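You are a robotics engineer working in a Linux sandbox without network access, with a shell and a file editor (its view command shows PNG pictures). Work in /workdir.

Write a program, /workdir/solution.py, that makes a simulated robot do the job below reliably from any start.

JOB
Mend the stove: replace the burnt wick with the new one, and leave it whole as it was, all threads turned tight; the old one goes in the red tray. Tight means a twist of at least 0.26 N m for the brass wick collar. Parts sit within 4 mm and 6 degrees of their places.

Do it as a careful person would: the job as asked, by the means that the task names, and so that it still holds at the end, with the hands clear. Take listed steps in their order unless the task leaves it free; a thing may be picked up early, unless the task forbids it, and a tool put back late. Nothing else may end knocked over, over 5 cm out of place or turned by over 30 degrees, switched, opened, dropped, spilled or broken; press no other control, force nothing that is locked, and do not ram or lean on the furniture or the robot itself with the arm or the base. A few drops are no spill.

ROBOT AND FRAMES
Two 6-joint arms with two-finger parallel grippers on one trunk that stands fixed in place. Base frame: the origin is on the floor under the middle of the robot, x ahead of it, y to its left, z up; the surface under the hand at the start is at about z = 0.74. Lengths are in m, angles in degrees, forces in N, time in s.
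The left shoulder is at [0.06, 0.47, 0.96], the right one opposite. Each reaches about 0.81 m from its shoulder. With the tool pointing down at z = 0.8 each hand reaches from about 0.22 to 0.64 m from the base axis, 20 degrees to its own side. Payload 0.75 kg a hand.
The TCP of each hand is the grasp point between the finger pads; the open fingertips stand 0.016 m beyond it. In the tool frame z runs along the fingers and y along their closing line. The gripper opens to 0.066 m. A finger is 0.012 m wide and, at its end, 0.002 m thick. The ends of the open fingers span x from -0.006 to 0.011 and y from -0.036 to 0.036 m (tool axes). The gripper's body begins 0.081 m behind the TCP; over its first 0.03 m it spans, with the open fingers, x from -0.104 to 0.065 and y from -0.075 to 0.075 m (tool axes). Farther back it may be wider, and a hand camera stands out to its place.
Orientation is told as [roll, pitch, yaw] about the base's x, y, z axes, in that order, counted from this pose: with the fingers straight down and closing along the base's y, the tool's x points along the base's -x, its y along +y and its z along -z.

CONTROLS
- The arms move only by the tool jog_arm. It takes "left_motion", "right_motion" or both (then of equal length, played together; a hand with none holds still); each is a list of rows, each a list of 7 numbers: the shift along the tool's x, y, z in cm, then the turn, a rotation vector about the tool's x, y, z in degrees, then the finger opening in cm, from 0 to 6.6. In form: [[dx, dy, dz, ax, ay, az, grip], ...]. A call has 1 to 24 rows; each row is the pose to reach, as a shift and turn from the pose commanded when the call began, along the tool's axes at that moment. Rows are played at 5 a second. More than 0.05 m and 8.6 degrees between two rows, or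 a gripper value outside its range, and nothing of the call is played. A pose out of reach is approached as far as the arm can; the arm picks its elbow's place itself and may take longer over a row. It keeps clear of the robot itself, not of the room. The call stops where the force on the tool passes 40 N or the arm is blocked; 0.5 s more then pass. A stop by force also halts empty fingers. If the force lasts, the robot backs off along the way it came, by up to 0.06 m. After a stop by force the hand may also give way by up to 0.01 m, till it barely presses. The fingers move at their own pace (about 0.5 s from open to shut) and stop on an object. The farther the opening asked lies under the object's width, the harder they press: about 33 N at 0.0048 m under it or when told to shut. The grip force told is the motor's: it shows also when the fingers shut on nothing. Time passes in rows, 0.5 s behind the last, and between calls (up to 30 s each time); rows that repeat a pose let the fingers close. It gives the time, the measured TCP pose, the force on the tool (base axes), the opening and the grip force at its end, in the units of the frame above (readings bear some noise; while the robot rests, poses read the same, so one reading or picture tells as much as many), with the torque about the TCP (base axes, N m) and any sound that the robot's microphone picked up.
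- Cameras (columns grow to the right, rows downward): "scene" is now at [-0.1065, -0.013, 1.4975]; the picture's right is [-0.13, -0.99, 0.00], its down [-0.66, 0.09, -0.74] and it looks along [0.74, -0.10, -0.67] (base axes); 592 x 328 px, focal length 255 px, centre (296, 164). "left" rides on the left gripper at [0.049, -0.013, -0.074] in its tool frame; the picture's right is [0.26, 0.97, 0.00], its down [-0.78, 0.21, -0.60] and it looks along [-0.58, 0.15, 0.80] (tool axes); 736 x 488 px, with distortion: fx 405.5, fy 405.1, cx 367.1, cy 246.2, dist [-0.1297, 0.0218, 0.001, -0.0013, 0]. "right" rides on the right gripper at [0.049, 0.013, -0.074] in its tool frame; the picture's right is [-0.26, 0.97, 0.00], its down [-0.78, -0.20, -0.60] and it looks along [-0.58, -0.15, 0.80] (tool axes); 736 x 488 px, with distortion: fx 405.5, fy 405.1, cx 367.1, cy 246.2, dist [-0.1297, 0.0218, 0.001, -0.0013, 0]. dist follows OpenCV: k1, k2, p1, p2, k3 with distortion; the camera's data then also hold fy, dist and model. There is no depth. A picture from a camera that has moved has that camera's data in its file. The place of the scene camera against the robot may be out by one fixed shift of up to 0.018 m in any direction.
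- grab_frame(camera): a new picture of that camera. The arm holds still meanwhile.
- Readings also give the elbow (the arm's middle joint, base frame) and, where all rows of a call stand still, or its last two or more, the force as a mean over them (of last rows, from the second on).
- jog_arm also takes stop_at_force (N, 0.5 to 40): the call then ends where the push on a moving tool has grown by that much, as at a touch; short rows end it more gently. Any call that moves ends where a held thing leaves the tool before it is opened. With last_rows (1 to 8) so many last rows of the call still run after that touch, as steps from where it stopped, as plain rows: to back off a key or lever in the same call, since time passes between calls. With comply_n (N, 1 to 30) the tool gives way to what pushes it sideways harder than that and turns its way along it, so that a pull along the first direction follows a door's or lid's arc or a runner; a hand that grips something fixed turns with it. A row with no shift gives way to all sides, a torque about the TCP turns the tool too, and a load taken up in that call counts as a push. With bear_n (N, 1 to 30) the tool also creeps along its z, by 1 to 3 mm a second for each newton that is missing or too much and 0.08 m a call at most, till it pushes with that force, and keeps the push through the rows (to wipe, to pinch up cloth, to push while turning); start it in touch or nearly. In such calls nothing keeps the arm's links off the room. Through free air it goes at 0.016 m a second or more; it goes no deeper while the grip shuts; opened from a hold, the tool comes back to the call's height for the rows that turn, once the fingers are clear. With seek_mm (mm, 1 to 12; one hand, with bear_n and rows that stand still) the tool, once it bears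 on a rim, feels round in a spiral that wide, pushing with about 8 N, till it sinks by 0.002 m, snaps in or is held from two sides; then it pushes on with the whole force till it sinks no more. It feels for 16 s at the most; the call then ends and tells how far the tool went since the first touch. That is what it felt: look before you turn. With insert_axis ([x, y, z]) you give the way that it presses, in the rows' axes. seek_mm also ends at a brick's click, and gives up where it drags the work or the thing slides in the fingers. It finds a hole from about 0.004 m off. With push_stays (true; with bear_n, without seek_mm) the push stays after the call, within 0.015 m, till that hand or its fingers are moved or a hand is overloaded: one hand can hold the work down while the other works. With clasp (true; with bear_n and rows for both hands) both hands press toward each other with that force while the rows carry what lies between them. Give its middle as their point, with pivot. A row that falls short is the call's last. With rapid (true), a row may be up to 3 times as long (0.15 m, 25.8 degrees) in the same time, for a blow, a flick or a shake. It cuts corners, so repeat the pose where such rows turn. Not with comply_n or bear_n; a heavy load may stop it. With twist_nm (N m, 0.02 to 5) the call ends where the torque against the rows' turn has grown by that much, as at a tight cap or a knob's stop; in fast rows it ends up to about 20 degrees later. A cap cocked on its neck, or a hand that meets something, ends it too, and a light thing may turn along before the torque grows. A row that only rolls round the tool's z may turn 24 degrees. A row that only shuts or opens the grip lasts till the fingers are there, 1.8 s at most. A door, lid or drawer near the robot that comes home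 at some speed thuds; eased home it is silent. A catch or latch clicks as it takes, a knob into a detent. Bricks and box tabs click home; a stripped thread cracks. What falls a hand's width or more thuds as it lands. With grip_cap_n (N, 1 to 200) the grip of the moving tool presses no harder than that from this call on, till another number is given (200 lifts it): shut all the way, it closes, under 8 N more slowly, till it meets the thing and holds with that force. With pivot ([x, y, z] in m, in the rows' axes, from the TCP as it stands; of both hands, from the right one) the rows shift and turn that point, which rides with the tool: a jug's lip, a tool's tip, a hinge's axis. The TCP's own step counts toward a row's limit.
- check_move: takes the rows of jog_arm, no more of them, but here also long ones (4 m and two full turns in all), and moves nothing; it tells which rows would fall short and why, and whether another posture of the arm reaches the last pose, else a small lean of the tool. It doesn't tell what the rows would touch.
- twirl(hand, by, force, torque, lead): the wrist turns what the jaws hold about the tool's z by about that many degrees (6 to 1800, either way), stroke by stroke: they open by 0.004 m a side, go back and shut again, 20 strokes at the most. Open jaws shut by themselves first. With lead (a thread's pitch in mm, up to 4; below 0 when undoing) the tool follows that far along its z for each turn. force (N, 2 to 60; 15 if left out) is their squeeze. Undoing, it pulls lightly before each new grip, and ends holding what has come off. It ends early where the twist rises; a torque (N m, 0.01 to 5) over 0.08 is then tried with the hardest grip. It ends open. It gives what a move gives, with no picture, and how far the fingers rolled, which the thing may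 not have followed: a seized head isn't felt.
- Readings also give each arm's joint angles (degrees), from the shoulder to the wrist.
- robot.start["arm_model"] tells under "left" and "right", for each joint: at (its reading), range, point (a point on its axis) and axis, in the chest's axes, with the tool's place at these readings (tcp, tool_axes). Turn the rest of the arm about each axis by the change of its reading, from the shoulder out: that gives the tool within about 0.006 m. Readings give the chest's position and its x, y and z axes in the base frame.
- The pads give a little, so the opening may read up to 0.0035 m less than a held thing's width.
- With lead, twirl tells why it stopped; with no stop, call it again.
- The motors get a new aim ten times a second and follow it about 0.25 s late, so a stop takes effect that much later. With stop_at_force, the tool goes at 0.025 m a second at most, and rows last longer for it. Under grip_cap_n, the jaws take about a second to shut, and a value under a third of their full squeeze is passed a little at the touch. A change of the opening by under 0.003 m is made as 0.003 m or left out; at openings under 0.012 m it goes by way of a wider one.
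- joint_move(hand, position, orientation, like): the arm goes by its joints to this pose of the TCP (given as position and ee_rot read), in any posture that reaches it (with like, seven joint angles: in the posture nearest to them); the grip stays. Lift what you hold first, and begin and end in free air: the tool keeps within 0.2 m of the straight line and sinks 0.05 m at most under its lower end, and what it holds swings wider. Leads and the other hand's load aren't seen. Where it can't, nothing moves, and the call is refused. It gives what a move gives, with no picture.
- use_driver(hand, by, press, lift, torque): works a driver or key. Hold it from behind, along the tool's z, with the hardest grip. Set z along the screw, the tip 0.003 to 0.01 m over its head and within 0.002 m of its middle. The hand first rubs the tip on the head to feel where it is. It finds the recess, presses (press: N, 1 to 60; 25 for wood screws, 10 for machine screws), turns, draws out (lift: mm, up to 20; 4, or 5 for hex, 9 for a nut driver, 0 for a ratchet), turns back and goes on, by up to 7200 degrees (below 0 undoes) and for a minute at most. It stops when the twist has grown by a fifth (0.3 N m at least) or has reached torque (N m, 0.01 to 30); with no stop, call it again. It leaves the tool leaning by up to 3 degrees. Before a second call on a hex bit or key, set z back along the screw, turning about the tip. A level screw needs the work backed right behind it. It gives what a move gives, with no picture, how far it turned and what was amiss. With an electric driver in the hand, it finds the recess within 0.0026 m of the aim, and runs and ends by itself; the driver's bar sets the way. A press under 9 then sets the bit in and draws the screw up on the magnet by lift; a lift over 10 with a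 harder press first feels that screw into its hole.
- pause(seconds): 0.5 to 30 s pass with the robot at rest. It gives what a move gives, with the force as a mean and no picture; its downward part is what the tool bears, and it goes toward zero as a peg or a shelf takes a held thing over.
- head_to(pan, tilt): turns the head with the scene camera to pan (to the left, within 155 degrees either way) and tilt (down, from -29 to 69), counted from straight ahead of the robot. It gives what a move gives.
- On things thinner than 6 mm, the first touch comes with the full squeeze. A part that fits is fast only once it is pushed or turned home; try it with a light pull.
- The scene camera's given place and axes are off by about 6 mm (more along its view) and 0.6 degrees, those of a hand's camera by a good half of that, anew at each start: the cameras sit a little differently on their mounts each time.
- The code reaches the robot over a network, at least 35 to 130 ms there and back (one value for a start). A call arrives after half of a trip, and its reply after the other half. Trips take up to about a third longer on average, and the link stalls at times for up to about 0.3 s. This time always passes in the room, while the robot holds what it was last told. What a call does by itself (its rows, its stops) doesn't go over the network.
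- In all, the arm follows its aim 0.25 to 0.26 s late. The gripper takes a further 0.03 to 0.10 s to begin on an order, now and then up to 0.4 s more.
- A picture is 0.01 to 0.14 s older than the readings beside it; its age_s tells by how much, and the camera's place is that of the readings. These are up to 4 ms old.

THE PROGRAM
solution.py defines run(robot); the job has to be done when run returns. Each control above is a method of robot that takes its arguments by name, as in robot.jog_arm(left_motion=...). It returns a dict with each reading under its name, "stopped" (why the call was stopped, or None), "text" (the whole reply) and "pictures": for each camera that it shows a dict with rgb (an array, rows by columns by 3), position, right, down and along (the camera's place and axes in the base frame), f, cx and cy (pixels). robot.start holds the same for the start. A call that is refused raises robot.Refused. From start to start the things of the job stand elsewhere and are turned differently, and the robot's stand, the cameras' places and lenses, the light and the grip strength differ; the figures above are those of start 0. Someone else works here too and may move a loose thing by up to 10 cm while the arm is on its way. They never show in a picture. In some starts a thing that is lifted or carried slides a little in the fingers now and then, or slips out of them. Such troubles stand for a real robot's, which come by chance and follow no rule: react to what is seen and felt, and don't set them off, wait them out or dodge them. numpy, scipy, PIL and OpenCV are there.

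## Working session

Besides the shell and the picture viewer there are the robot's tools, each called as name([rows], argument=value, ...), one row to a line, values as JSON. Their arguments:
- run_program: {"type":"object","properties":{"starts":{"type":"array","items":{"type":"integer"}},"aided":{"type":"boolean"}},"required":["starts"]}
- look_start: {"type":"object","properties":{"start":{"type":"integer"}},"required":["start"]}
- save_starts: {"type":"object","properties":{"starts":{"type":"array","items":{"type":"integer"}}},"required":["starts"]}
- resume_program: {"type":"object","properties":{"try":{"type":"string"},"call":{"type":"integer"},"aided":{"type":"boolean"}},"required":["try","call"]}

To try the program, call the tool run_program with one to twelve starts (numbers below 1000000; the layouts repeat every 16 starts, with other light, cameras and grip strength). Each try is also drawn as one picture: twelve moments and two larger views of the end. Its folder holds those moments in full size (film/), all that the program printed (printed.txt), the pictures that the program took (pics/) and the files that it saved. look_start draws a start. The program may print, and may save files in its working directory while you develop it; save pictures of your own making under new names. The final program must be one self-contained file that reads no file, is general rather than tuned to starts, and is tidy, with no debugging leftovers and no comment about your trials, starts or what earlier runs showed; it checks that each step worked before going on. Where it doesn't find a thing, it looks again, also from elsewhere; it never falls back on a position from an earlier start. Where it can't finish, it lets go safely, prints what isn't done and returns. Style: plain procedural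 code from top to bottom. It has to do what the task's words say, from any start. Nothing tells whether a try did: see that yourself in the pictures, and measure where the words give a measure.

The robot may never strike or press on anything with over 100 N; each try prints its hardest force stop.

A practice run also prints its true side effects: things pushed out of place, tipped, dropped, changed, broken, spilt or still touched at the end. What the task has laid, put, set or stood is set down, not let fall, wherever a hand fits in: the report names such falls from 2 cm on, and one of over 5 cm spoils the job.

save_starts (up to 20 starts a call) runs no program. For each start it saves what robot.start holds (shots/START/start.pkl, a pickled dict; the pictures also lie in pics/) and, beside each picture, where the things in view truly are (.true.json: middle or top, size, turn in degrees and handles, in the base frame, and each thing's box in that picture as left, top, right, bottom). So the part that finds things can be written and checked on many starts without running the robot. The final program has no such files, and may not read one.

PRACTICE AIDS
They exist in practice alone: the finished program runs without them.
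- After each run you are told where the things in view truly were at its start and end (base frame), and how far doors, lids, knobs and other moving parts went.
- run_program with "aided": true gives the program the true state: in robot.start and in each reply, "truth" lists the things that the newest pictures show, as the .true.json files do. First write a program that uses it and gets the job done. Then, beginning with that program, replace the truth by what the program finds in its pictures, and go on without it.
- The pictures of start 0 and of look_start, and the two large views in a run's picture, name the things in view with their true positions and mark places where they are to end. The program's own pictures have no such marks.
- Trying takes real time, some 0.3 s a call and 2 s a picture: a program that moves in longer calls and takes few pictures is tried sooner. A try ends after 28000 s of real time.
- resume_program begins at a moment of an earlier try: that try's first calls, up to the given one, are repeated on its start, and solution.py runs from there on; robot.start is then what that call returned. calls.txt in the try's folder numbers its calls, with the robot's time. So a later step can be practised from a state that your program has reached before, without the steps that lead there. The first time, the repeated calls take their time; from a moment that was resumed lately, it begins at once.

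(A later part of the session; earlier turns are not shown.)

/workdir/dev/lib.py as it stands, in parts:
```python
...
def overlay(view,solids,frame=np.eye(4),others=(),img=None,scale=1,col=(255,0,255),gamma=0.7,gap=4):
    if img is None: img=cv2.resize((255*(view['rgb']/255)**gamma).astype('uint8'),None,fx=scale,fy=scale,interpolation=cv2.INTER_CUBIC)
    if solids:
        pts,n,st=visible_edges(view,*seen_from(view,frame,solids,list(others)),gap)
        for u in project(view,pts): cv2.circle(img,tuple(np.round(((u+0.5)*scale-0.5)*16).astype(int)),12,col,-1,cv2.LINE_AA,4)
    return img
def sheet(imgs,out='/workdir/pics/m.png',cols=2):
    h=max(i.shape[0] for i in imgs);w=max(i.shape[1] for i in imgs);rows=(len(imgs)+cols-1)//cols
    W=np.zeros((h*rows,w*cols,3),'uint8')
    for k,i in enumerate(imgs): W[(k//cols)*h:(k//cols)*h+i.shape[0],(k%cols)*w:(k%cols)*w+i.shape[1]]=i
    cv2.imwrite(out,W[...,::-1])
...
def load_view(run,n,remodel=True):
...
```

```bash
cd /workdir && cat src/80_job.py; cat dev/dbg2.py; cat dev/x3.py; cat dev/cut.sh
```

```text
# ---------------------------------------------------------------- the collar

WRIST_END = 160     # degrees that the wrist turns either way in a stroke
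TIGHT = 0.26        # N m that the collar needs
TWIST = 0.38        # N m that it is given


def collar_height():
    """How far the collar stands above the place where its thread is home."""
    return (inv(world.tank.frame) @ world.collar.frame)[2, 3] - world.collar.seat


def over_collar(yaw):
    collar = world.collar
    return hand_pose(apply(collar.frame, (0, 0, collar.top.height - collar.seat)), yaw)


def measure_collar(arm):
    """Measures the tank and the collar each on its own, as the collar has some play on its thread."""
    view, tank, collar = look(arm), world.tank, world.collar
    observe_standing(view, tank)
    collar.on = None
    observe_standing(view, tank, 0.002)
    collar.on = tank
    if not observe(view, collar, 0.002, (2, 2, 0)):
        lose(tank, fallen=False)
        raise Trouble('the collar is not where it was')
    centre_on_guide(collar)


def close_on_collar(arm, wrist):
    collar = world.collar
    if norm(tool(arm)[:3, 3] - over_collar(0)[:3, 3]) > 0.01:
        heading = heading_to(arm, collar.frame[:3, 3])
        go_to_rest(other_arm(arm))
        arm.opening = collar.top.opening
        travel(arm, backed(over_collar(heading), STANDOFF))
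        measure_collar(arm)
        come_in(arm, over_collar(heading))
    roll(arm, wrist - arm.side * arm.aim[5])
    measure_collar(arm)
    move(arm, over_collar(bearing(-tool_at(arm, arm.aim)[:3, 0])))
    settle(arm, 0.001)
    take(arm, collar, collar.top)


def grip_collar(arm, wrist):
    """Takes the collar anew, with the wrist's axis on its own and the wrist turned anticlockwise by so much."""
    if arm.held:
        let_go(arm)
    for _ in range(4):
        try:
            if not world.tank.known:
                find(world.tank)
            return close_on_collar(arm, wrist)
        except Trouble as trouble:
            print(f'Trying again: {trouble}.')
            back_out(arm)
    raise GiveUp('the collar cannot be gripped')


def collar_is_free(arm):
    """Pulls lightly on the held collar; it stays up only if it comes without the tank."""
    start, collar = tool(arm), world.collar
    move(arm, raised(start, 0.016), step=0.004)
    collar.on = None
    if tool(arm)[2, 3] - start[2, 3] > 0.007:
        observe(look(arm), world.tank, (0.002, 0.002, 0.004), (0.5, 0.5, 0))
    free, collar.on = collar_height() > THREAD + 0.004, world.tank
    if not free:
        move(arm, start, step=0.004)
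    return free


def unscrew_collar(arm):
    """Turns the collar off its thread, stroke by stroke; the hand presses at first so that the tank stays put."""
    for stroke in range(10):
        grip_collar(arm, -WRIST_END)
        last_turn = collar_height() > THREAD - 0.0018 or stroke > 3
        if stroke == 0:
            press(arm, 10)
            roll(arm, 18, step=3)
            if abs(arm.torque[2]) > TWIST:
                raise GiveUp('the collar does not come loose')
            press(arm, 0)
        roll(arm, WRIST_END - arm.side * arm.aim[5], step=15)
        try:
            if last_turn and collar_is_free(arm):
                lift_off(arm)
        except Trouble as trouble:
            print(f'Trying again: {trouble}.')
        if world.collar.on is None:
            return
    raise GiveUp('the collar does not come off its thread')


def run_collar_down(arm):
    """Turns the collar down its thread till it meets its seat; gives the torque that friction alone showed."""
    friction = []
    for _ in range(8):
        grip_collar(arm, WRIST_END)
        height = collar_height()
        press(arm, 4)
        if not roll(arm, -2 * WRIST_END, step=14 if height > 0.0033 else 7, twist_nm=0.15):
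            friction.append(arm.torque[2])
        elif height < 0.003:
            return np.median(friction) if friction else 0.1
    raise GiveUp('the collar does not run down its thread')


def tighten_collar(arm, friction):
    """Tightens the collar in small steps, pressing so that the tank stays put; grips anew where it slips."""
    best = 0
    for wrist in (20, 55, 5, 40, -10):
        grip_collar(arm, wrist)
        press(arm, 12)
        twists = [0]
        while len(twists) < 14 and twists[-1] > max(twists) - 0.12 and best < TWIST:
            roll(arm, -2)
            twists.append(arm.torque[2] - friction)
            best = max(best, min(twists[-2:]))
        roll(arm, 2)
        if best >= TWIST:
            break
    let_go(arm)
    back_out(arm)
    measure_collar(arm)
    if best < TIGHT + 0.04 or collar_height() > 0.002:
        raise GiveUp(f'the collar is not tight (it took {best:.2f} N m)')


# ---------------------------------------------------------------- the job

def get_ready():
    """Finds the things, and calibrates the arm that is nearer to the stove."""
    survey()
    rough = world.tank.frame[:3, 3].copy()
    world.worker = nearest_arm(world.tank)
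    world.far_edge = rough[0] + 0.17
    calibrate(world.worker)
    world.head_error = np.r_[(world.tank.frame[:3, 3] - rough)[:2], 0]
    for thing in (world.tray, world.new_wick):
        shift_pile(thing, pose(world.head_error) @ thing.frame)
    for part in [world.spreader, world.collar] + world.covers[1:]:
        choose_park(part)


def mend_stove(to_do):
    """Does the job, striking each stage off the list as it is done."""
    w = world
    get_ready()
    for part in reversed(w.covers):
        bring(part)
    unscrew_collar(w.worker)
    bring(w.collar)
    to_do.pop(0)
    bring(w.old_wick, w.tray)
    to_do.pop(0)
    bring(w.new_wick, w.tank)
    to_do.pop(0)
    bring(w.collar, w.tank)
    tighten_collar(w.worker, run_collar_down(w.worker))
    to_do.pop(0)
    for part in w.covers:
        bring(part, part.guide)
    to_do.pop(0)


def stand_back(arm):
    """Leaves what the hand holds on the table, or on its thread, and gets the hand clear."""
    try:
        if arm.held and arm.held.on is None:
            put_aside(arm)
    except (Trouble, GiveUp) as trouble:
        print(f'While putting a part aside: {trouble}.')
    try:
        if arm.held and arm.held.on is None:
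            move(arm, raised(tool(arm), world.table - extent(arm.held, arm.held.frame)[3]), stop_at_force=10)
        if arm.held:
            let_go(arm)
            back_out(arm)
        go_to_rest(arm)
    except Trouble as trouble:
        print(f'While standing back: {trouble}.')


def run(robot):
    vars(world).update(robot=robot, table=0.74, near_edge=0.22, far_edge=0.76, head_error=np.zeros(3), parks={})
    world.arms = {hand: new_arm(robot.start, hand) for hand in ('left', 'right')}
    describe_things()
    to_do = ['taking the stove apart', 'putting the burnt wick in the red tray', 'fitting the new wick',
             'screwing the collar tight', 'putting the stove together']
    try:
        mend_stove(to_do)
    except (Trouble, GiveUp) as trouble:
        print(f'Stopped: {trouble}.')
    for arm in sorted(world.arms.values(), key=lambda arm: arm.held is None):
        stand_back(arm)
    print('Not done: ' + ', '.join(to_do) + '.' if to_do else 'The stove is mended.')


# ================= dev hooks
import pickle, time, os, traceback
np.set_printoptions(precision=4,suppress=True,linewidth=200)
def P(*a): open('dbg.txt','a').write(' '.join(str(x) for x in a)+'\n')
DBG=Record(n=0,calls=0,t=0,truth={},depth=0,t0=time.time(),last=None)
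TN={'tank':'paraffin stove tank','red tray':'red tray','burnt wick':'burnt wick','new wick':'new wick','wick collar':'collar','flame spreader':'spreader','burner cone':'cone','chimney':'chimney','top plate':'top plate','pan rest':'pan rest'}
def fmt(T): return f"{(T[:3,3]*1000).round(1)} {turn_of(T).round(1)}"
class Spy:
    def __init__(s,r): s.r=r;s.start=r.start;s.Refused=r.Refused
    def __getattr__(s,k):
        def f(**kw):
            r=getattr(s.r,k)(**kw);DBG.calls+=1;DBG.last=r
            if 'time_s' in r: DBG.t=r['time_s']
            if k=='grab_frame': DBG.truth={x['name']:x for x in r.get('truth') or []}
            ex={a:b for a,b in r.items() if not a.startswith(('left_','right_','chest','head pan','time_s','text','pictures','truth','stopped','taken','stops so')) and 'joints allow' not in a}
            if r.get('stopped') or ex: P('  #',DBG.calls,k,'stopped:',r.get('stopped'),ex);r['stopped']=r.get('stopped') and r['stopped'][:20]
            return r
        return f
def snap(): return pickle.dumps({k:v for k,v in vars(world).items() if k!='robot'})
def save_state(tag):
    os.makedirs('s',exist_ok=True);open(f's/{DBG.calls:03d}_{tag.replace(" ","_")}.pkl','wb').write(snap())
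class _U(pickle.Unpickler):
    def find_class(s,m,n): return Record if n=='Record' else super().find_class(m,n)
def load_state(robot,path):
    vars(world).update(_U(open(path,'rb')).load());world.robot=Spy(robot);DBG.calls=int(os.path.basename(path)[:3])
import sys,types
_m=sys.modules.setdefault('recmod',types.ModuleType('recmod'));_m.Record=Record;Record.__module__='recmod'
def keepview(v,name):
    DBG.n+=1;v['id']=DBG.n;os.makedirs('v',exist_ok=True)
    pickle.dump(dict(pic=dict(rgb=v['rgb'].astype('uint8'),f=v['focal'][0],fy=v['focal'][1],cx=v['centre'][0],cy=v['centre'][1],dist=v['dist']),pose=v['pose'],cover=v['cover'],hand=name,truth=DBG.truth,call=DBG.calls,world=snap()),open(f'v/{DBG.n:03d}.pkl','wb'))
    P('  '*DBG.depth+f'look {DBG.n} {name} call {DBG.calls}');return v
_look=look;_lfh=look_from_head
def look(arm): return keepview(_look(arm),arm.name)
def look_from_head(p,t): return keepview(_lfh(p,t),'scene')
def truth_of(th):
    for n,x in DBG.truth.items():
        if TN.get(th.name,'?') in n and 'centre' in x and 'goal' not in n:
            return f"truth d={((middle_of(th)-x['centre'])*1000).round(0)} tilt {x.get('tilt')} yaw {x.get('yaw')}"
    return ''
def armstat(arm):
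    s,t=gap_between(tool_at(arm,arm.aim),tool(arm))
    return f"p={(tool(arm)[:3,3]*1000).round(1)} err={(s*1000).round(1)} {norm(t):.1f}deg F={DBG.last and DBG.last.get(arm.name+'_force')} Tz={arm.torque[2]} gap={arm.gap*1000:.1f}"
def short(a): return getattr(a,'name','hold') if isinstance(a,Record) else (str(round(float(a),4)) if isinstance(a,(int,float,np.floating)) else '.')
def hook(name,after=None,enter=True,state=False):
    fn=globals()[name]
    def w(*a,**k):
        head=f"{name}({','.join(short(x) for x in a)}{','+str(k) if k else ''})";c0=DBG.calls
        if state: save_state(name+'_'+'_'.join(short(x) for x in a))
        if enter: P('  '*DBG.depth+head,f'[call {DBG.calls} t {DBG.t:.0f} real {time.time()-DBG.t0:.0f}]')
        DBG.depth+=enter
        try: r=fn(*a,**k)
        except (Trouble,GiveUp) as e:
            if not getattr(e,'seen',0): P('  '*DBG.depth+'!!',head,e);e.seen=1
            raise
        finally: DBG.depth-=enter
        if after: P('  '*DBG.depth+head,'->',after(r,c0,*a))
        return r
    globals()[name]=w
_locate=locate
def locate(*a,**k):
    r=_locate(*a,**k);DBG.fit=(r,a[2]);return r
def fitstat(th):
    r,f=DBG.fit;c=(0,0,th.height/2)
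    return f"sh {r['share']:.2f} n {r['count']:.0f} moved {((apply(r['frame'],c)-apply(f,c))*1000).round(1)} {turn_of(r['frame']@inv(f)).round(1)} at {(th.frame[:3,3]*1000).round(1)} tilt {tilt_of(th.frame):.1f} yaw {bearing(th.frame[:,0])-90:.1f} {truth_of(th)}"
hook('observe',lambda r,c,v,th,*a:f"{r} "+(fitstat(th) if r is not None else ''),False)
hook('observe_held',lambda r,c,v,arm:fitstat(arm.held),False)
hook('measure_turn',lambda r,c,arm,part:f"yaw {bearing(part.frame[:,0])-90:.1f} tank {bearing(world.tank.frame[:,0])-90:.1f} truth {ty('chimney')} {ty('tank')}",False)
hook('look_again',lambda r,c,arm,th,*a:[f"sh {x['share']:.2f} first {x['first']:.2f} n {x['count']:.0f} {(apply(x['frame'],(0,0,th.height/2))*1000).round()} tilt {tilt_of(x['frame']):.0f}" for x in r[:3]]+[truth_of(th)],False)
hook('note_found',lambda r,c,th,*a:f'fallen {th.fallen} on {th.on and th.on.name} {truth_of(th)}',False)
hook('sight_stove',lambda r,c,*a:fitstat(world.tank),False)
hook('search',lambda r,c,v,th,*a:[f"sh {x['share']:.2f} li {x['likeness']:.2f} n {x['count']:.0f} {(x['frame'][:3,3]*1000).round()} tilt {tilt_of(x['frame']):.0f} yaw {bearing(x['frame'][:,0]):.0f}" for x in r[:3]],False)
hook('solve_calibration',lambda r,c,arm,*a:f"miss {r[1]:.2f} off {r[0][0].round(2)} shift {(r[0][1]*1000).round(1)} stove {fmt(r[0][2])} mount {fmt(inv(arm.mount)@r[0][3])}",False)
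hook('calibrate_mount',lambda r,c,arm:fmt(arm.mount),False)
hook('plan_pick',lambda r,c,part,*a:f"{r[0].name} {'foot' if r[1] is part.foot else 'top'} lean {min(tilt_of(r[2]),180-tilt_of(r[2])):.0f} world lean {180-tilt_of(part.frame@r[2]):.0f} q {posture(r[0],part.frame@r[2]).round()} cpu {time.process_time():.0f}",False)
for _n in('move','travel','settle','roll','set_fingers','press'): hook(_n,lambda r,c,arm,*a:f"{r or ''} calls {DBG.calls-c} {armstat(arm)} q6={arm.angles[5]:.1f}",False)
for _n in('pick_up','set_down','lift_off','wiggle','let_go','put_aside','find','grip_collar','survey','hand_over','come_in'): hook(_n)
for _n in('lower','collar_is_free','inspect'): hook(_n,lambda r,*a:r)
hook('collar_height',lambda r,*a:round(r*1000,2),False)
for _n in('bring','unscrew_collar','run_collar_down','tighten_collar'): hook(_n,state=True)
_ip=in_place
def in_place(part,base):
    r=_ip(part,base)
    if r or (base and part.on is base and part.known): P('  in_place',part.name,base and base.name,r,base and fmt(inv(place_on(part,base))@part.frame))
    return r
_run=run
def run(robot):
    try: _run(Spy(robot))
    except Exception: P(traceback.format_exc());raise
    P('END calls',DBG.calls,'t',DBG.t,'real',round(time.time()-DBG.t0),'cpu',round(time.process_time()))
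def load_view_state(robot,path):
    import io
    d=pickle.load(open(path,'rb'));vars(world).update(_U(io.BytesIO(d['world'])).load());world.robot=Spy(robot);DBG.calls=d['call'];DBG.n=int(os.path.basename(path)[:3])
    for a in world.arms.values():
        if a.name+'_position' in robot.start: take_reading(a,robot.start)
def ty(n):
    return next((f"{x.get('yaw')}/{x['centre']}" for k,x in DBG.truth.items() if n in k and 'centre' in x),None)
START=int(os.getcwd().split('start')[-1]) if 'start' in os.getcwd() else -1
def flip(part):
    F=pose((0,0,part.height),(180,0,0))
    part.solids=moved(F,part.solids);part.points=apply(F,part.points);part.frame=part.frame@F
    part.top,part.foot=part.foot,part.top
    for h in(part.top,part.foot): h.height=2*part.seat+part.height-h.height
    part.fallen=True
def both_ways(part):
    P('######## FLIP',part.name)
    flip(part)
    try: bring(part)
    finally: flip(part)
    P('######## BACK',part.name)
    lose(part,True);bring(part)
_take0=take
def take(arm,part,hold):
    set_fingers(arm,0,200 if hold.wall else part.squeeze);P('   WIDTH',part.name,round(hold.height*1000),arm.gap,'expected',hold.width)
    if 0.0006<arm.gap<2*hold.width+0.003 and arm.gap>0.7*hold.width-0.002: hold.width=arm.gap
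    _take0(arm,part,hold)
def mend_stove(to_do):
    w=world;get_ready()
    which={0:[w.rest],1:[w.plate],2:[w.chimney],3:[w.cone],7:[w.spreader],8:[w.new_wick],9:[w.collar]}[START]
    if which==[w.new_wick]: return both_ways(w.new_wick)
    for part in reversed(w.covers):
        bring(part)
        if part in which: return both_ways(part)
    unscrew_collar(w.worker);bring(w.collar);both_ways(w.collar)
#!/bin/bash
# usage: cut.sh run from-pattern to-pattern
awk -v a="$2" -v b="$3" 'index($0,a){f=1} f&&b!=""&&index($0,b)&&!index($0,a){exit} f' /workdir/runs/$1/dbg.txt | sed -e 's/  */ /g' -e 's/\[ /[/g' -e 's/left,//' -e 's/,\.//g' -e 's/ real [0-9]*//' | cut -c1-${4:-190}
```

```bash
cd /workdir && grep -h WIDTH runs/021_start*/dbg.txt | sort | uniq -c | head -60; for k in 0 1 7 8 9; do echo == $k; grep -E '########|!!|hand_over\(|plan_pick|in_place' runs/021_start$k/dbg.txt | sed -n '/FLIP/,$p' | cut -c1-170; done
```

```text
      1    WIDTH burner cone 140 0.0569 expected 0.056600000000000004
      1    WIDTH burner cone 140 0.0571 expected 0.056600000000000004
      1    WIDTH burner cone 140 0.0572 expected 0.056600000000000004
      2    WIDTH burner cone 68 0.0564 expected 0.0564
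      1    WIDTH burner cone 68 0.0564 expected 0.0566
      1    WIDTH burner cone 68 0.0566 expected 0.0568
      1    WIDTH burner cone 68 0.0568 expected 0.0568
      1    WIDTH burner cone 68 0.0568 expected 0.0571
      6    WIDTH burner cone 68 0.0571 expected 0.0571
      1    WIDTH burner cone 68 0.0571 expected 0.0573
      1    WIDTH burner cone 68 0.0573 expected 0.0571
      1    WIDTH chimney 169 0.0037 expected 0.0036
      1    WIDTH chimney 169 0.0039 expected 0.0036
      1    WIDTH chimney 169 0.0042 expected 0.0036
      1    WIDTH chimney 169 0.0043 expected 0.0036
      1    WIDTH chimney 50 0.0032 expected 0.0032
      2    WIDTH chimney 50 0.0032 expected 0.0034
      1    WIDTH chimney 50 0.0034 expected 0.0032
      2    WIDTH chimney 50 0.0034 expected 0.0036
      1    WIDTH chimney 50 0.0036 expected 0.0032
      1    WIDTH chimney 50 0.0036 expected 0.0036
      1    WIDTH chimney 50 0.0036 expected 0.0038
      1    WIDTH chimney 50 0.0038 expected 0.004
      1    WIDTH chimney 50 0.004 expected 0.0042
      2    WIDTH chimney 50 0.0042 expected 0.0042
      1    WIDTH flame spreader 101 0.0137 expected 0.0133
      1    WIDTH flame spreader 101 0.0436 expected 0.0436
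      1    WIDTH flame spreader 139 0.0133 expected 0.014
      1    WIDTH flame spreader 139 0.0426 expected 0.0437
      1    WIDTH flame spreader 139 0.0432 expected 0.0436
      1    WIDTH flame spreader 139 0.0436 expected 0.0437
      1    WIDTH new wick 113 0.0385 expected 0.0385
      1    WIDTH new wick 118 0.0428 expected 0.046299999999999994
      1    WIDTH new wick 78 0.0432 expected 0.0428
      1    WIDTH new wick 83 0.0385 expected 0.0386
      1    WIDTH pan rest 162 0.0077 expected 0.0077
      1    WIDTH pan rest 167 0.0077 expected 0.0077
      1    WIDTH pan rest 179 0.0077 expected 0.0077
      2    WIDTH pan rest 184 0.0076 expected 0.0077
      3    WIDTH pan rest 184 0.0077 expected 0.0077
      2    WIDTH pan rest 184 0.0078 expected 0.0077
      1    WIDTH top plate 147 0.0057 expected 0.0049
      1    WIDTH top plate 152 0.0426 expected 0.0435
      1    WIDTH top plate 172 0.0435 expected 0.042
      1    WIDTH top plate 177 0.0048 expected 0.0048
      1    WIDTH top plate 177 0.0049 expected 0.0048
      1    WIDTH top plate 177 0.005 expected 0.0048
      1    WIDTH top plate 177 0.0057 expected 0.0048
      1    WIDTH top plate 177 0.0058 expected 0.0048
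      1    WIDTH top plate 177 0.0059 expected 0.0057
      1    WIDTH wick collar 106 0.0463 expected 0.046299999999999994
      1    WIDTH wick collar 106 0.0465 expected 0.0463
      1    WIDTH wick collar 106 0.0465 expected 0.0465
      1    WIDTH wick collar 106 0.0465 expected 0.0471
      1    WIDTH wick collar 106 0.0468 expected 0.0465
      1    WIDTH wick collar 106 0.0471 expected 0.0468
      1    WIDTH wick collar 109 0.0564 expected 0.056
      1    WIDTH wick collar 70 0.0575 expected 0.0564
      1    WIDTH wick collar 73 0.0471 expected 0.0471
== 0
######## FLIP pan rest
  plan_pick(pan rest,table) -> left foot lean 0 world lean 0 q [ 4. 44. 80. -0. 55. -2.] cpu 15
    !! pick_up(left,pan rest,hold,.) the pan rest is not where it should be
  plan_pick(pan rest,table) -> left foot lean 0 world lean 0 q [-0. 52. 65. -0. 62. -7.] cpu 20
  hand_over(left) [call 58 t 134 real 158]
  in_place pan rest None True None
######## BACK pan rest
  plan_pick(pan rest,table) -> left foot lean 30 world lean 30 q [ 70.  46.  84. -37.  29.  64.] cpu 23
  hand_over(left) [call 101 t 234 real 276]
  in_place pan rest None True None
== 1
######## FLIP top plate
  plan_pick(top plate,table) -> left foot lean 0 world lean 0 q [-30.  52.  65.  -1.  65. -91.] cpu 18
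  hand_over(left) [call 83 t 183 real 243]
  in_place top plate None True None
######## BACK top plate
  plan_pick(top plate,table) -> right foot lean 0 world lean 0 q [ 33.  43.  84.  -0.  54. -91.] cpu 26
  hand_over(right) [call 131 t 287 real 383]
  in_place top plate None True None
== 7
######## FLIP flame spreader
  plan_pick(flame spreader,table) -> left foot lean 10 world lean 10 q [ 21.  19. 126.   1.  26.  -1.] cpu 24
  hand_over(left) [call 130 t 281 real 344]
  in_place flame spreader None True None
######## BACK flame spreader
  plan_pick(flame spreader,table) -> left foot lean 0 world lean 0 q [65. 52. 61.  0. 68. -1.] cpu 29
  hand_over(left) [call 169 t 368 real 439]
  in_place flame spreader None True None
== 8
######## FLIP new wick
  plan_pick(new wick,table) -> left foot lean 10 world lean 10 q [55. 38. 91. -3. 42.  3.] cpu 14
  hand_over(left) [call 34 t 88 real 113]
  in_place new wick None True None
######## BACK new wick
  plan_pick(new wick,table) -> left foot lean 0 world lean 1 q [60. 55. 56. -3. 71.  2.] cpu 21
  hand_over(left) [call 74 t 177 real 230]
  in_place new wick None True None
== 9
######## FLIP wick collar
  plan_pick(wick collar,table) -> left foot lean 0 world lean 0 q [ 43.  30. 104.  -0.  47.   3.] cpu 29
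  hand_over(left) [call 197 t 420 real 549]
  in_place wick collar None True None
######## BACK wick collar
  plan_pick(wick collar,table) -> left foot lean 0 world lean 0 q [63. 51. 61. -1. 69.  3.] cpu 34
  hand_over(left) [call 241 t 514 real 653]
  in_place wick collar None True None
```

```bash
cd /workdir && bash dev/cut.sh 021_start2 'bring(top plate' '######## FLIP' 170 | head -90
```

```text
bring(top plate) [call 36 t 89]
 plan_pick(top plate,table) -> left top lean 0 world lean 0 q [25. 23. 85. -0. 72. -87.] cpu 19
 pick_up(top plate,hold) [call 36 t 89]
 travel(.) -> calls 1 p=[477.5 279.7 957.7] err=[0.8 0.3 -1.9] 0.3deg F=[2.3, -0.7, 0.1] Tz=0.03 gap=29.6 q6=-86.9
 look 12 left call 38
 observe(.,tank) -> True sh 0.72 n 153 moved [0.5 0.3 0.6] [-0.3 0.1 0.1] at [550.4 250.4 740.5] tilt 0.3 yaw -89.8 truth d=[11. -0. -27.] tilt 0 yaw -90.0
 observe(.,top plate) -> True sh 0.78 n 88 moved [0. 0.1 0.1] [0.4 -0.3 0. ] at [550.7 251.3 892.6] tilt 0.3 yaw -89.8 truth d=[1. 0. 1.] tilt 0 yaw -90.0
 come_in(.) [call 38 t 95]
 move(.) -> calls 1 p=[477.1 280.4 948.1] err=[-0. -0.2 -1.3] 0.3deg F=[-0.6, -0.7, 0.2] Tz=-0.02 gap=29.6 q6=-86.9
 settle(0.002) -> calls 0 p=[477.1 280.4 948.1] err=[-0. -0.2 -1.3] 0.3deg F=[-0.6, -0.7, 0.2] Tz=-0.02 gap=29.6 q6=-86.9
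 move(.) -> calls 1 p=[477.7 280.6 915.2] err=[0.4 -0.1 -2.1] 0.3deg F=[0.3, 0.1, -0.9] Tz=0.0 gap=29.6 q6=-86.8
 settle(0.0012) -> calls 4 p=[477.1 280.4 917.4] err=[-0.2 -0.3 0.1] 0.3deg F=[0.6, 0.2, -0.3] Tz=-0.04 gap=29.6 q6=-86.8
 set_fingers(0.0,200.0) -> calls 1 p=[477.9 280.1 917.6] err=[0.7 -0.6 0.3] 0.1deg F=[1.5, -1.5, -0.5] Tz=0.06 gap=4.8 q6=-86.8
 WIDTH top plate 177 0.0048 expected 0.0048
 set_fingers(0.0,200.0) -> calls 1 p=[477.9 280. 917.7] err=[0.6 -0.7 0.3] 0.1deg F=[1.7, -1.2, 0.4] Tz=0.05 gap=4.8 q6=-86.8
 lift_off(left) [call 46 t 111]
 # 47 jog_arm stopped: stopped in row 2 (left hand): the force on the tool passed its limit at 40 N (the readings are from after the stop); the commanded pose is now the 
 move(.,{'step': 0.007}) -> stopped in row 2 (le calls 2 p=[476.7 280.1 917.1] err=[0. 0. 0.] 0.0deg F=[0.7, 0.6, -0.7] Tz=-0.05 gap=4.8 q6=-87.1
 !! lift_off(left) the top plate does not come up
 set_down(.) [call 48 t 113]
 travel(.) -> calls 2 p=[522.3 740.5 781.1] err=[-6.5 -1.2 -4.2] 1.2deg F=[-4.3, -1.9, -2.5] Tz=0.02 gap=4.8 q6=-81.2
 look 13 left call 51
 observe_held(.,left) -> sh 0.41 n 54 moved [0.7 -1.4 3.6] [1.7 -2.6 -0.6] at [585.2 788.2 746.8] tilt 2.1 yaw -30.6 truth d=[2. 0. -1.] tilt 3 yaw -31.0
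 lower(.,0.0) [call 51 t 121]
 move(.) -> calls 1 p=[522.4 740.9 772.5] err=[-4.3 -0.5 -5. ] 0.9deg F=[0.7, 0.5, -3.3] Tz=0.0 gap=4.8 q6=-80.3
 settle(0.002) -> calls 3 p=[526.2 740.8 776.1] err=[-0.5 -0.7 -1.3] 0.2deg F=[2.5, 1.1, -4.1] Tz=0.04 gap=4.8 q6=-80.7
 move(.,{'step': 0.004}) -> calls 1 p=[526.8 741.6 769.7] err=[0.1 0.2 2.2] 0.3deg F=[1.4, 0.5, -1.8] Tz=0.03 gap=4.8 q6=-80.8
 lower(.,0.0) -> True
 let_go(left) [call 56 t 132]
 press(0.0) -> calls 1 p=[524.9 740.6 768.7] err=[-1.9 -0.9 -1. ] 0.3deg F=[0.8, 0.5, 1.6] Tz=-0.06 gap=4.8 q6=-80.6
 set_fingers(3.0) -> calls 1 p=[524.7 741. 768.2] err=[-2. -0.6 -1.5] 0.3deg F=[4.0, 1.5, -1.2] Tz=0.0 gap=29.8 q6=-80.6
 move(.) -> calls 1 p=[519.6 741.2 805.4] err=[-4.3 0.4 -4.8] 0.6deg F=[0.8, 0.5, -0.8] Tz=-0.04 gap=29.8 q6=-80.6
 look 14 left call 60
 observe(.,top plate) -> True sh 0.64 n 108 moved [-2.6 -1.5 0.3] [-0. -0. -0.] at [587.4 788.8 740.2] tilt 0.1 yaw -29.8 truth d=[0. -0. 0.] tilt 0 yaw -30.0
 in_place top plate None True None
bring(chimney) [call 60 t 137]
 plan_pick(chimney,table) -> left top lean 0 world lean 0 q [24. 32. 71. 0. 76. -87.] cpu 22
 pick_up(chimney,hold) [call 60 t 137]
 travel(.) -> calls 1 p=[516.5 264. 949.3] err=[-1.1 1.1 -2.2] 0.7deg F=[-3.9, 1.4, -1.4] Tz=0.0 gap=29.8 q6=-86.9
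 look 15 left call 62
 observe(.,tank) -> True sh 0.87 n 174 moved [-0.1 -0.1 0.6] [-0.2 -0.1 0. ] at [550.3 250.2 740.5] tilt 0.2 yaw -89.8 truth d=[11. -1. -27.] tilt 0 yaw -90.0
 observe(.,chimney) -> True sh 0.89 n 146 moved [0.1 -0.1 -0.1] [-0.2 -0.2 -0. ] at [550.5 250.1 796.4] tilt 0.4 yaw -89.8 truth d=[0. 0. -0.] tilt 0 yaw -90.0
 come_in(.) [call 62 t 144]
 move(.) -> calls 1 p=[516. 262.9 939.8] err=[-0.7 0.5 -1.3] 0.6deg F=[1.6, -0.7, 0.2] Tz=-0.01 gap=29.8 q6=-86.8
 settle(0.002) -> calls 0 p=[516. 262.9 939.8] err=[-0.7 0.5 -1.3] 0.6deg F=[1.6, -0.7, 0.2] Tz=-0.01 gap=29.8 q6=-86.8
 move(.) -> calls 1 p=[518.1 262.6 908.2] err=[1.3 0.3 -0.9] 0.4deg F=[5.9, -1.8, 2.5] Tz=-0.01 gap=29.8 q6=-86.9
 settle(0.0012) -> calls 1 p=[516.5 262.4 908.3] err=[-0.2 0.1 -0.8] 0.3deg F=[1.7, -0.5, -0.8] Tz=-0.01 gap=29.8 q6=-86.9
 set_fingers(0.0,200.0) -> calls 1 p=[516.1 262.4 908.4] err=[-0.7 0.2 -0.8] 0.4deg F=[0.6, -0.3, 0.5] Tz=-0.05 gap=4.2 q6=-86.8
 WIDTH chimney 169 0.0042 expected 0.0036
 set_fingers(0.0,200.0) -> calls 1 p=[516.1 262.4 908.4] err=[-0.7 0.1 -0.8] 0.4deg F=[1.1, -0.3, 1.0] Tz=-0.06 gap=4.2 q6=-86.8
 lift_off(left) [call 67 t 154]
 move(.,{'step': 0.007}) -> calls 1 p=[515.3 262.9 1014.5] err=[-1.5 0.6 -4.4] 1.0deg F=[-2.7, 1.2, -4.6] Tz=0.02 gap=4.2 q6=-87.0
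 settle(0.004) -> calls 0 p=[515.3 262.9 1014.5] err=[-1.5 0.6 -4.4] 1.0deg F=[-2.7, 1.2, -4.6] Tz=0.02 gap=4.2 q6=-87.0
 set_down(.) [call 68 t 159]
 travel(.) -> calls 2 p=[361.3 622.6 870.3] err=[-3.3 -2.4 -1.8] 0.7deg F=[0.7, 1.3, -3.8] Tz=-0.03 gap=4.2 q6=-74.4
 look 16 left call 71
 observe_held(.,left) -> sh 0.82 n 94 moved [-1.4 -0.2 -0. ] [-0.1 0.1 0.6] at [384. 647. 757.7] tilt 0.8 yaw -25.7 truth d=[1. 0. 0.] tilt 1 yaw -24.0
 lower(.,0.0) [call 71 t 166]
 move(.) -> calls 1 p=[360.6 622.8 855.7] err=[-5. -2.5 -2.4] 0.8deg F=[0.8, -0.3, -2.5] Tz=0.03 gap=4.2 q6=-74.9
 settle(0.002) -> calls 2 p=[365.6 624.7 858. ] err=[-0. -0.6 -0.1] 0.1deg F=[1.9, 0.8, -3.1] Tz=0.02 gap=4.2 q6=-74.7
 move(.,{'step': 0.004}) -> calls 1 p=[368.8 625.8 852.3] err=[3.2 0.5 4.2] 0.8deg F=[-1.7, -2.0, -1.7] Tz=-0.02 gap=4.2 q6=-74.8
 lower(.,0.0) -> True
 let_go(left) [call 75 t 174]
 press(0.0) -> calls 1 p=[368.4 625.8 852.2] err=[-0.4 0. -0.1] 0.2deg F=[3.6, 1.2, 1.0] Tz=-0.05 gap=4.2 q6=-74.7
 set_fingers(3.0) -> calls 1 p=[368.2 625.7 852.3] err=[-0.6 -0.1 0. ] 0.2deg F=[3.2, 1.4, 0.6] Tz=-0.03 gap=30.2 q6=-74.6
 move(.) -> calls 1 p=[365.3 623.6 893.6] err=[-2.6 -1.9 -0.7] 0.4deg F=[0.0, 0.0, -0.2] Tz=0.03 gap=30.2 q6=-74.6
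 look 17 left call 79
 observe(.,chimney) -> True sh 0.84 n 140 moved [3.2 0.1 0.3] [-0. -0.5 -0. ] at [393.7 650.3 740.3] tilt 0.5 yaw -26.1 truth d=[0. 0. -0.] tilt 0 yaw -24.0
 travel(.) -> calls 1 p=[283.1 560. 901.7] err=[-1.1 -1.1 1.5] 0.4deg F=[0.7, -0.5, -0.2] Tz=-0.03 gap=65.9 q6=13.3
 look 18 left call 81
 measure_turn(chimney) -> yaw -26.1 tank -89.8 truth -25.0/[0.306, 0.676, 0.794] -90.0/[0.539, 0.251, 0.799]
 in_place chimney None True None
```

```bash
cd /workdir && ls runs/021_start2 runs/021_start2/film; grep '#' runs/021_start2/dbg.txt | head; sed -n 44,52p runs/021_start2/calls.txt | cut -c1-400; grep -l "passed its limit" runs/*/dbg.txt
```

```text
runs/021_start2:
calls.txt
dbg.txt
film
film.png
pics
printed.txt
s
solution.py
v

runs/021_start2/film:
00_0s.png
01_27s.png
02_67s.png
03_95s.png
04_119s.png
05_152s.png
06_228s.png
07_288s.png
08_360s.png
09_448s.png
10_618s.png
11_704s.png
  # 47 jog_arm stopped: stopped in row 2 (left hand): the force on the tool passed its limit at 40 N (the readings are from after the stop); the commanded pose is now the measured one {}
######## FLIP chimney
44 107.6 s jog_arm
45 109.3 s jog_arm
46 110.7 s jog_arm
47 111.7 s jog_arm
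48 113.3 s pause
49 119.1 s jog_arm
50 121.1 s jog_arm
51 121.3 s grab_frame
52 123.8 s jog_arm
runs/019_start9/dbg.txt
runs/021_start2/dbg.txt
```

```bash
cd /workdir && bash dev/cut.sh 021_start2 '######## FLIP' '' 170 | grep -v -E '^ *(settle|press|set_fingers|move|let_go)' | head -70
```

```text
######## FLIP chimney
bring(chimney) [call 81 t 184]
 plan_pick(chimney,table) -> left foot lean 0 world lean 1 q [-28. 10. 120. 0. 50. -87.] cpu 24
 pick_up(chimney,hold) [call 81 t 184]
 travel(.) -> calls 1 p=[358.8 499.6 1050. ] err=[-1.3 -0.4 0.1] 0.7deg F=[-0.7, 0.2, -1.1] Tz=0.05 gap=65.9 q6=-3.5
 travel(right) -> calls 1 p=[372.3 -287.8 840.8] err=[1.3 -0.4 -1.3] 0.3deg F=[1.9, 1.6, -0.7] Tz=-0.08 gap=65.9 q6=2.9
 look 19 right call 84
 calibrate_mount(right) -> [44.1 13.2 -72. ] [-25.7 -33.3 100.4]
 travel(right) -> calls 1 p=[238.9 155.4 904.6] err=[1. 0.4 1.5] 0.5deg F=[-1.0, -2.6, -0.6] Tz=-0.02 gap=65.9 q6=69.0
 look 20 right call 86
 sight_stove(.,{'first': False}) -> sh 0.59 n 176 moved [-0.1 -0. 0. ] [-0. 0. 0.] at [550.3 250.2 740.5] tilt 0.2 yaw -89.8 truth d=[11. -1. -27.] tilt 0 yaw -90.0
 solve_calibration(right,1.0) -> miss 0.49 off [-0.04 -0.03 -0.03 0.18 -0.17 1.83] shift [-4.8 -1.6 -8.1] stove [550.4 250.3 740.5] [0. 0. 0.2] mount [-0. -0.1 -0.4] [0. 
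 travel(right) -> calls 1 p=[390.5 81.1 947.6] err=[1.7 -1.3 -1.4] 0.2deg F=[0.0, 1.1, 0.1] Tz=0.03 gap=65.9 q6=2.1
 look 21 right call 88
 sight_stove(.,{'first': False}) -> sh 0.66 n 211 moved [0. 0. -0.] [-0. -0. -0.] at [550.4 250.3 740.5] tilt 0.0 yaw -89.8 truth d=[11. -1. -27.] tilt 0 yaw -90.0
 solve_calibration(right,1.0) -> miss 0.65 off [-0.36 0.06 -0.07 1.19 -0.81 1.07] shift [-3.6 -4. -3.8] stove [550.4 250.3 740.5] [0. 0. 0.3] mount [-0. -0. -0.7] [-0.3 -
 travel(right) -> calls 1 p=[415. 102.8 875.6] err=[1. -1.1 4.3] 0.4deg F=[-3.0, -3.8, -1.1] Tz=-0.04 gap=65.9 q6=4.2
 look 22 right call 90
 sight_stove(.,{'first': False}) -> sh 0.52 n 208 moved [0. 0. 0.] [0. -0. 0.] at [550.4 250.3 740.5] tilt 0.0 yaw -89.7 truth d=[11. -1. -27.] tilt 0 yaw -90.0
 solve_calibration(right,1.0) -> miss 0.64 off [-0.38 0.12 -0.07 1.23 -0.86 1. ] shift [-3.4 -4.1 -2.5] stove [550.4 250.3 740.5] [0. 0. 0.4] mount [-0.1 -0. -0.7] [-0.2 
 travel(right) -> calls 2 p=[361.5 -501. 1050.1] err=[1.4 -1. 0.2] 0.4deg F=[1.1, -0.4, -0.4] Tz=0.0 gap=65.9 q6=-7.0
 travel(.) -> calls 1 p=[362.2 629.3 893.9] err=[-0.7 -1.8 -1.1] 0.5deg F=[1.1, 0.0, 0.3] Tz=0.07 gap=30.0 q6=-86.6
 look 23 left call 94
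 observe(.,chimney) -> False sh 0.05 n 9 moved [11. -2.7 0.7] [0.5 -0.3 0. ] at [392.7 650.4 847.3] tilt 179.5 yaw -26.1 truth d=[87. -26. -0.] tilt 0 yaw -25.0
 !! pick_up(chimney,hold) the chimney is not where it should be
 find(chimney) [call 94 t 217]
 inspect(chimney,0.16,0.32) [call 94 t 217]
 travel(.) -> calls 1 p=[289.1 555.1 972.4] err=[-1.7 -0.9 -0.1] 0.4deg F=[1.4, 0.1, 0.2] Tz=-0.02 gap=65.9 q6=11.0
 look 24 left call 96
 search(.,chimney,0.16) -> ['sh 0.64 li 0.61 n 156 [306. 675. 848.] tilt 180 yaw 65']
 travel(.) -> calls 1 p=[202.3 666.8 927.3] err=[-0.4 -1.4 2.3] 0.3deg F=[0.6, 0.1, 2.3] Tz=0.05 gap=65.9 q6=-61.4
 look 25 left call 98
 look_again(chimney) -> ['sh 0.61 first 0.64 n 216 [306. 675. 794.] tilt 180', 'truth d=[-0. -1. 0.] tilt 0 yaw -25.0']
 note_found(chimney) -> fallen True on None truth d=[0. -1. -0.] tilt 0 yaw -25.0
 inspect(chimney,0.16,0.32) -> True
 plan_pick(chimney,table) -> left foot lean 0 world lean 0 q [-40. 1. 132. 0. 47. -87.] cpu 30
 pick_up(chimney,hold) [call 98 t 228]
 travel(.) -> calls 1 p=[277.5 647.9 895. ] err=[-3.2 -3.2 0. ] 0.6deg F=[-0.4, -1.6, -0.1] Tz=0.05 gap=30.0 q6=-86.6
 look 26 left call 100
 observe(.,chimney) -> True sh 0.73 n 120 moved [-0.4 0.2 0.1] [0.2 -0.3 0. ] at [305.2 675.6 847.1] tilt 179.4 yaw -25.0 truth d=[-0. -0. -0.] tilt 0 yaw -25.0
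 come_in(.) [call 100 t 231]
 WIDTH chimney 50 0.0042 expected 0.0042
 lift_off(left) [call 105 t 241]
 hand_over(left) [call 107 t 246]
 travel(.) -> calls 2 p=[367.9 57. 974.5] err=[2.7 -2.2 -0.3] 0.7deg F=[-2.0, 2.0, -2.3] Tz=0.11 gap=4.2 q6=-48.4
 travel(right) -> calls 1 p=[367.9 -151. 1009.7] err=[1.5 -0.3 0.4] 0.4deg F=[-0.1, 0.1, -0.3] Tz=-0.07 gap=30.0 q6=-51.4
 look 27 right call 113
 observe(.,chimney,0.008,3.0) -> False sh 0.26 n 96 moved [-5. -6. -3.1] [1.1 -0.4 2.5] at [362.5 53.4 940.4] tilt 89.9 yaw -269.6 truth d=[2. -1. -1.] tilt 89 yaw 0.0
 travel(right) -> calls 1 p=[360.5 -500.4 1050.4] err=[0.4 -0.4 0.5] 0.1deg F=[-0.5, 0.3, 0.2] Tz=-0.02 gap=65.9 q6=-7.1
 !! hand_over(left) the chimney does not show in the other hand
 hand_over(left) [call 114 t 268]
 travel(.) -> calls 1 p=[367.6 59.6 974.3] err=[2.4 0.4 -0.5] 0.4deg F=[-1.0, 0.0, -1.9] Tz=0.06 gap=4.2 q6=-48.4
 travel(right) -> calls 1 p=[369.2 -150.7 1007.7] err=[2.4 -0.6 0.5] 0.3deg F=[1.2, 0.1, 0.0] Tz=0.07 gap=30.0 q6=-51.7
 look 28 right call 118
 observe(.,chimney,0.008,3.0) -> False sh 0.21 n 76 moved [-5.9 -4. -4.1] [1. 0. 0.7] at [362.1 53.7 940.1] tilt 89.9 yaw -269.5 truth d=[2. -1. -1.] tilt 89 yaw 0.0
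 travel(right) -> calls 1 p=[359.2 -500.4 1048.5] err=[-0.9 -0.4 -1.4] 0.2deg F=[-1.0, 1.0, -1.3] Tz=-0.01 gap=65.9 q6=-7.2
 !! hand_over(left) the chimney does not show in the other hand
 put_aside(left) [call 119 t 282]
 set_down(.) [call 119 t 282]
 travel(.) -> calls 2 p=[276.7 647.4 874.2] err=[-3.4 -3.5 0.5] 1.0deg F=[0.6, 0.3, -3.8] Tz=0.05 gap=4.2 q6=-87.1
 look 29 left call 122
 observe_held(.,left) -> sh 0.81 n 90 moved [-1.7 1.8 0.5] [0.9 0.1 0.9] at [300.6 672.7 868.7] tilt 179.8 yaw -23.7 truth d=[1. -0. -1.] tilt 0 yaw -22.0
 lower(.,0.0) [call 122 t 291]
 lower(.,0.0) -> True
 look 30 left call 130
 observe(.,chimney) -> True sh 0.77 n 129 moved [0. 0.8 -0.2] [0.2 0.1 0. ] at [306. 675.7 847.2] tilt 179.3 yaw -25.1 truth d=[1. 1. -0.] tilt 0 yaw -23.0
 plan_pick(chimney,table) -> left foot lean 0 world lean 1 q [-40. 1. 132. 0. 46. -87.] cpu 32
 pick_up(chimney,hold) [call 130 t 305]
 travel(.) -> calls 1 p=[279. 649. 893.7] err=[-1.6 -2. -1.2] 0.5deg F=[0.8, 1.3, -0.9] Tz=0.06 gap=30.2 q6=-87.2
 look 31 left call 132
```

```bash
cd /workdir && cat dev/lib.py; bash dev/cut.sh 021_start3 '######## FLIP' '' 170 | grep -v -E '^ *(settle|press|set_fingers|move|let_go|travel|sight_st|solve_cal)' | head -50
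```

```text
import glob,pickle,time,sys,json
for _f in sorted(glob.glob('/workdir/src/[1-8]*.py')): exec(compile(open(_f).read(),_f,'exec'))
np.set_printoptions(precision=4,suppress=True,linewidth=170)
def overlay(view,solids,frame=np.eye(4),others=(),img=None,scale=1,col=(255,0,255),gamma=0.7,gap=4):
    if img is None: img=cv2.resize((255*(view['rgb']/255)**gamma).astype('uint8'),None,fx=scale,fy=scale,interpolation=cv2.INTER_CUBIC)
    if solids:
        pts,n,st=visible_edges(view,*seen_from(view,frame,solids,list(others)),gap)
        for u in project(view,pts): cv2.circle(img,tuple(np.round(((u+0.5)*scale-0.5)*16).astype(int)),12,col,-1,cv2.LINE_AA,4)
    return img
def sheet(imgs,out='/workdir/pics/m.png',cols=2):
    h=max(i.shape[0] for i in imgs);w=max(i.shape[1] for i in imgs);rows=(len(imgs)+cols-1)//cols
    W=np.zeros((h*rows,w*cols,3),'uint8')
    for k,i in enumerate(imgs): W[(k//cols)*h:(k//cols)*h+i.shape[0],(k%cols)*w:(k%cols)*w+i.shape[1]]=i
    cv2.imwrite(out,W[...,::-1])
def fmt(T): return f"{(T[:3,3]*1000).round(1)} {turn_of(T).round(1)}"
import io,types
class _U(pickle.Unpickler):
    def find_class(s,m,n): return Record if n=='Record' else super().find_class(m,n)
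def load_view(run,n,remodel=True):
    d=pickle.load(open(f'/workdir/runs/{run}/v/{n:03d}.pkl','rb'))
    describe_things();fresh={t.name:t for t in world.things}
    vars(world).update(_U(io.BytesIO(d['world'])).load())
    if remodel:
        for t in world.things:
            for k in('solids','points','period','top','foot'):
                if hasattr(fresh[t.name],k) and (k in('solids','points','period') or not hasattr(t,k)): setattr(t,k,getattr(fresh[t.name],k))
        for a in world.arms.values():
            if hasattr(a,'chain'): a.links=a.chain
    v=prepare(d['pic']);v.update(pose=d['pose'],cover=d['cover'],truth=d['truth'],hand=d['hand'],call=d['call']);return v
######## FLIP burner cone
bring(burner cone) [call 99 t 215]
 plan_pick(burner cone,table) -> left foot lean 15 world lean 15 q [14. 19. 116. -3. 32. 1.] cpu 23
 pick_up(burner cone,hold) [call 99 t 215]
 look 21 right call 102
 calibrate_mount(right) -> [47.3 12.9 -74. ] [-25.8 -33.4 100.6]
 look 22 right call 104
 look 23 right call 106
 look 24 right call 108
 look 25 left call 112
 observe(.,burner cone) -> True sh 0.73 n 100 moved [0.8 -0.1 -0.2] [-0.2 -0.4 0. ] at [463.2 378.3 823.2] tilt 179.3 yaw -74.6 truth d=[3. 1. 1.] tilt 0 yaw -74.0
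 come_in(.) [call 112 t 246]
 WIDTH burner cone 68 0.0571 expected 0.0571
 lift_off(left) [call 117 t 256]
 hand_over(left) [call 118 t 258]
 look 26 right call 123
 observe(.,burner cone,0.008,3.0) -> True sh 0.41 n 69 moved [-1.5 -3.9 -1.5] [0.4 -0. -1.1] at [361. 37.4 938. ] tilt 90.3 yaw 88.6 truth d=[-4. 0. -3.] tilt 90 yaw 0.0
 look 27 right call 125
 observe(.,burner cone,0.004,3.0) -> False sh 0.22 n 41 moved [-3.1 -0. -4.5] [2.3 -0. -0. ] at [360.7 37.3 938. ] tilt 90.3 yaw 88.5 truth d=[-4. -1. 4.] tilt 74 yaw 10.
 !! hand_over(left) the burner cone does not show in the other hand
 hand_over(left) [call 126 t 279]
 look 28 right call 130
 observe(.,burner cone,0.008,3.0) -> False sh 0.27 n 44 moved [-1.2 -1.8 -7.2] [1.3 -0. -1.7] at [361.9 41. 941.2] tilt 89.8 yaw -269.6 truth d=[-3. -1. 4.] tilt 75 yaw 1
 !! hand_over(left) the burner cone does not show in the other hand
 hand_over(left) [call 131 t 292]
 look 29 right call 135
 observe(.,burner cone,0.008,3.0) -> False sh 0.27 n 45 moved [-2.2 -1.7 -7. ] [1.3 -0. -1. ] at [361.2 40.6 940.8] tilt 90.0 yaw 89.8 truth d=[-3. -2. 4.] tilt 75 yaw 11
 !! hand_over(left) the burner cone does not show in the other hand
 put_aside(left) [call 136 t 305]
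 set_down(.) [call 136 t 305]
 look 30 left call 139
 observe_held(.,left) -> sh 0.18 n 26 moved [-10.7 -5.5 -2.3] [-3.7 5.6 0.9] at [464.8 378.3 843.4] tilt 178.8 yaw -74.2 truth d=[-2. 4. -5.] tilt 16 yaw -69.0
 lower(.,0.0) [call 139 t 311]
 lower(.,0.0) -> True
 look 31 left call 145
 observe(.,burner cone) -> True sh 0.78 n 105 moved [23.3 -2.7 -0.8] [0.3 -0.1 0. ] at [487.5 375.3 822.8] tilt 179.1 yaw -74.2 truth d=[4. 1. 1.] tilt 0 yaw -62.0
 plan_pick(burner cone,table) -> left foot lean 15 world lean 16 q [14. 22. 111. -3. 33. 1.] cpu 28
 pick_up(burner cone,hold) [call 145 t 321]
 look 32 left call 147
 observe(.,burner cone) -> True sh 0.73 n 101 moved [-1.4 -0.2 0.9] [0.1 0.9 -0. ] at [486.8 375.1 823.7] tilt 179.5 yaw -74.2 truth d=[3. 1. 2.] tilt 0 yaw -62.0
 come_in(.) [call 147 t 324]
 WIDTH burner cone 68 0.0571 expected 0.0571
 lift_off(left) [call 156 t 340]
 put_aside(left) [call 157 t 343]
 set_down(.) [call 157 t 343]
 look 33 left call 159
 observe_held(.,left) -> sh 0.71 n 121 moved [0.2 -0.4 0.3] [0.5 -0.4 0.1] at [485. 373.8 843.6] tilt 179.8 yaw -73.8 truth d=[3. 1. 1.] tilt 0 yaw -61.0
 lower(.,0.0) [call 159 t 345]
 lower(.,0.0) -> True
 look 34 left call 165
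```

```bash
cd /workdir && export OMP_NUM_THREADS=1 OPENBLAS_NUM_THREADS=1 && cat > dev/t50.py <<'E'
exec(open('/workdir/dev/lib.py').read())
ims=[]
for run,n,name in (('021_start2',27,'chimney'),('021_start3',26,'cone'),('021_start3',27,'cone'),('021_start3',28,'cone')):
    v=load_view(run,n,remodel=False);p=getattr(world,name)
    ims.append(overlay(v,p.solids,p.frame,gap=9))
sheet(ims)
E
python dev/t50.py
```

```text
(no output)
```

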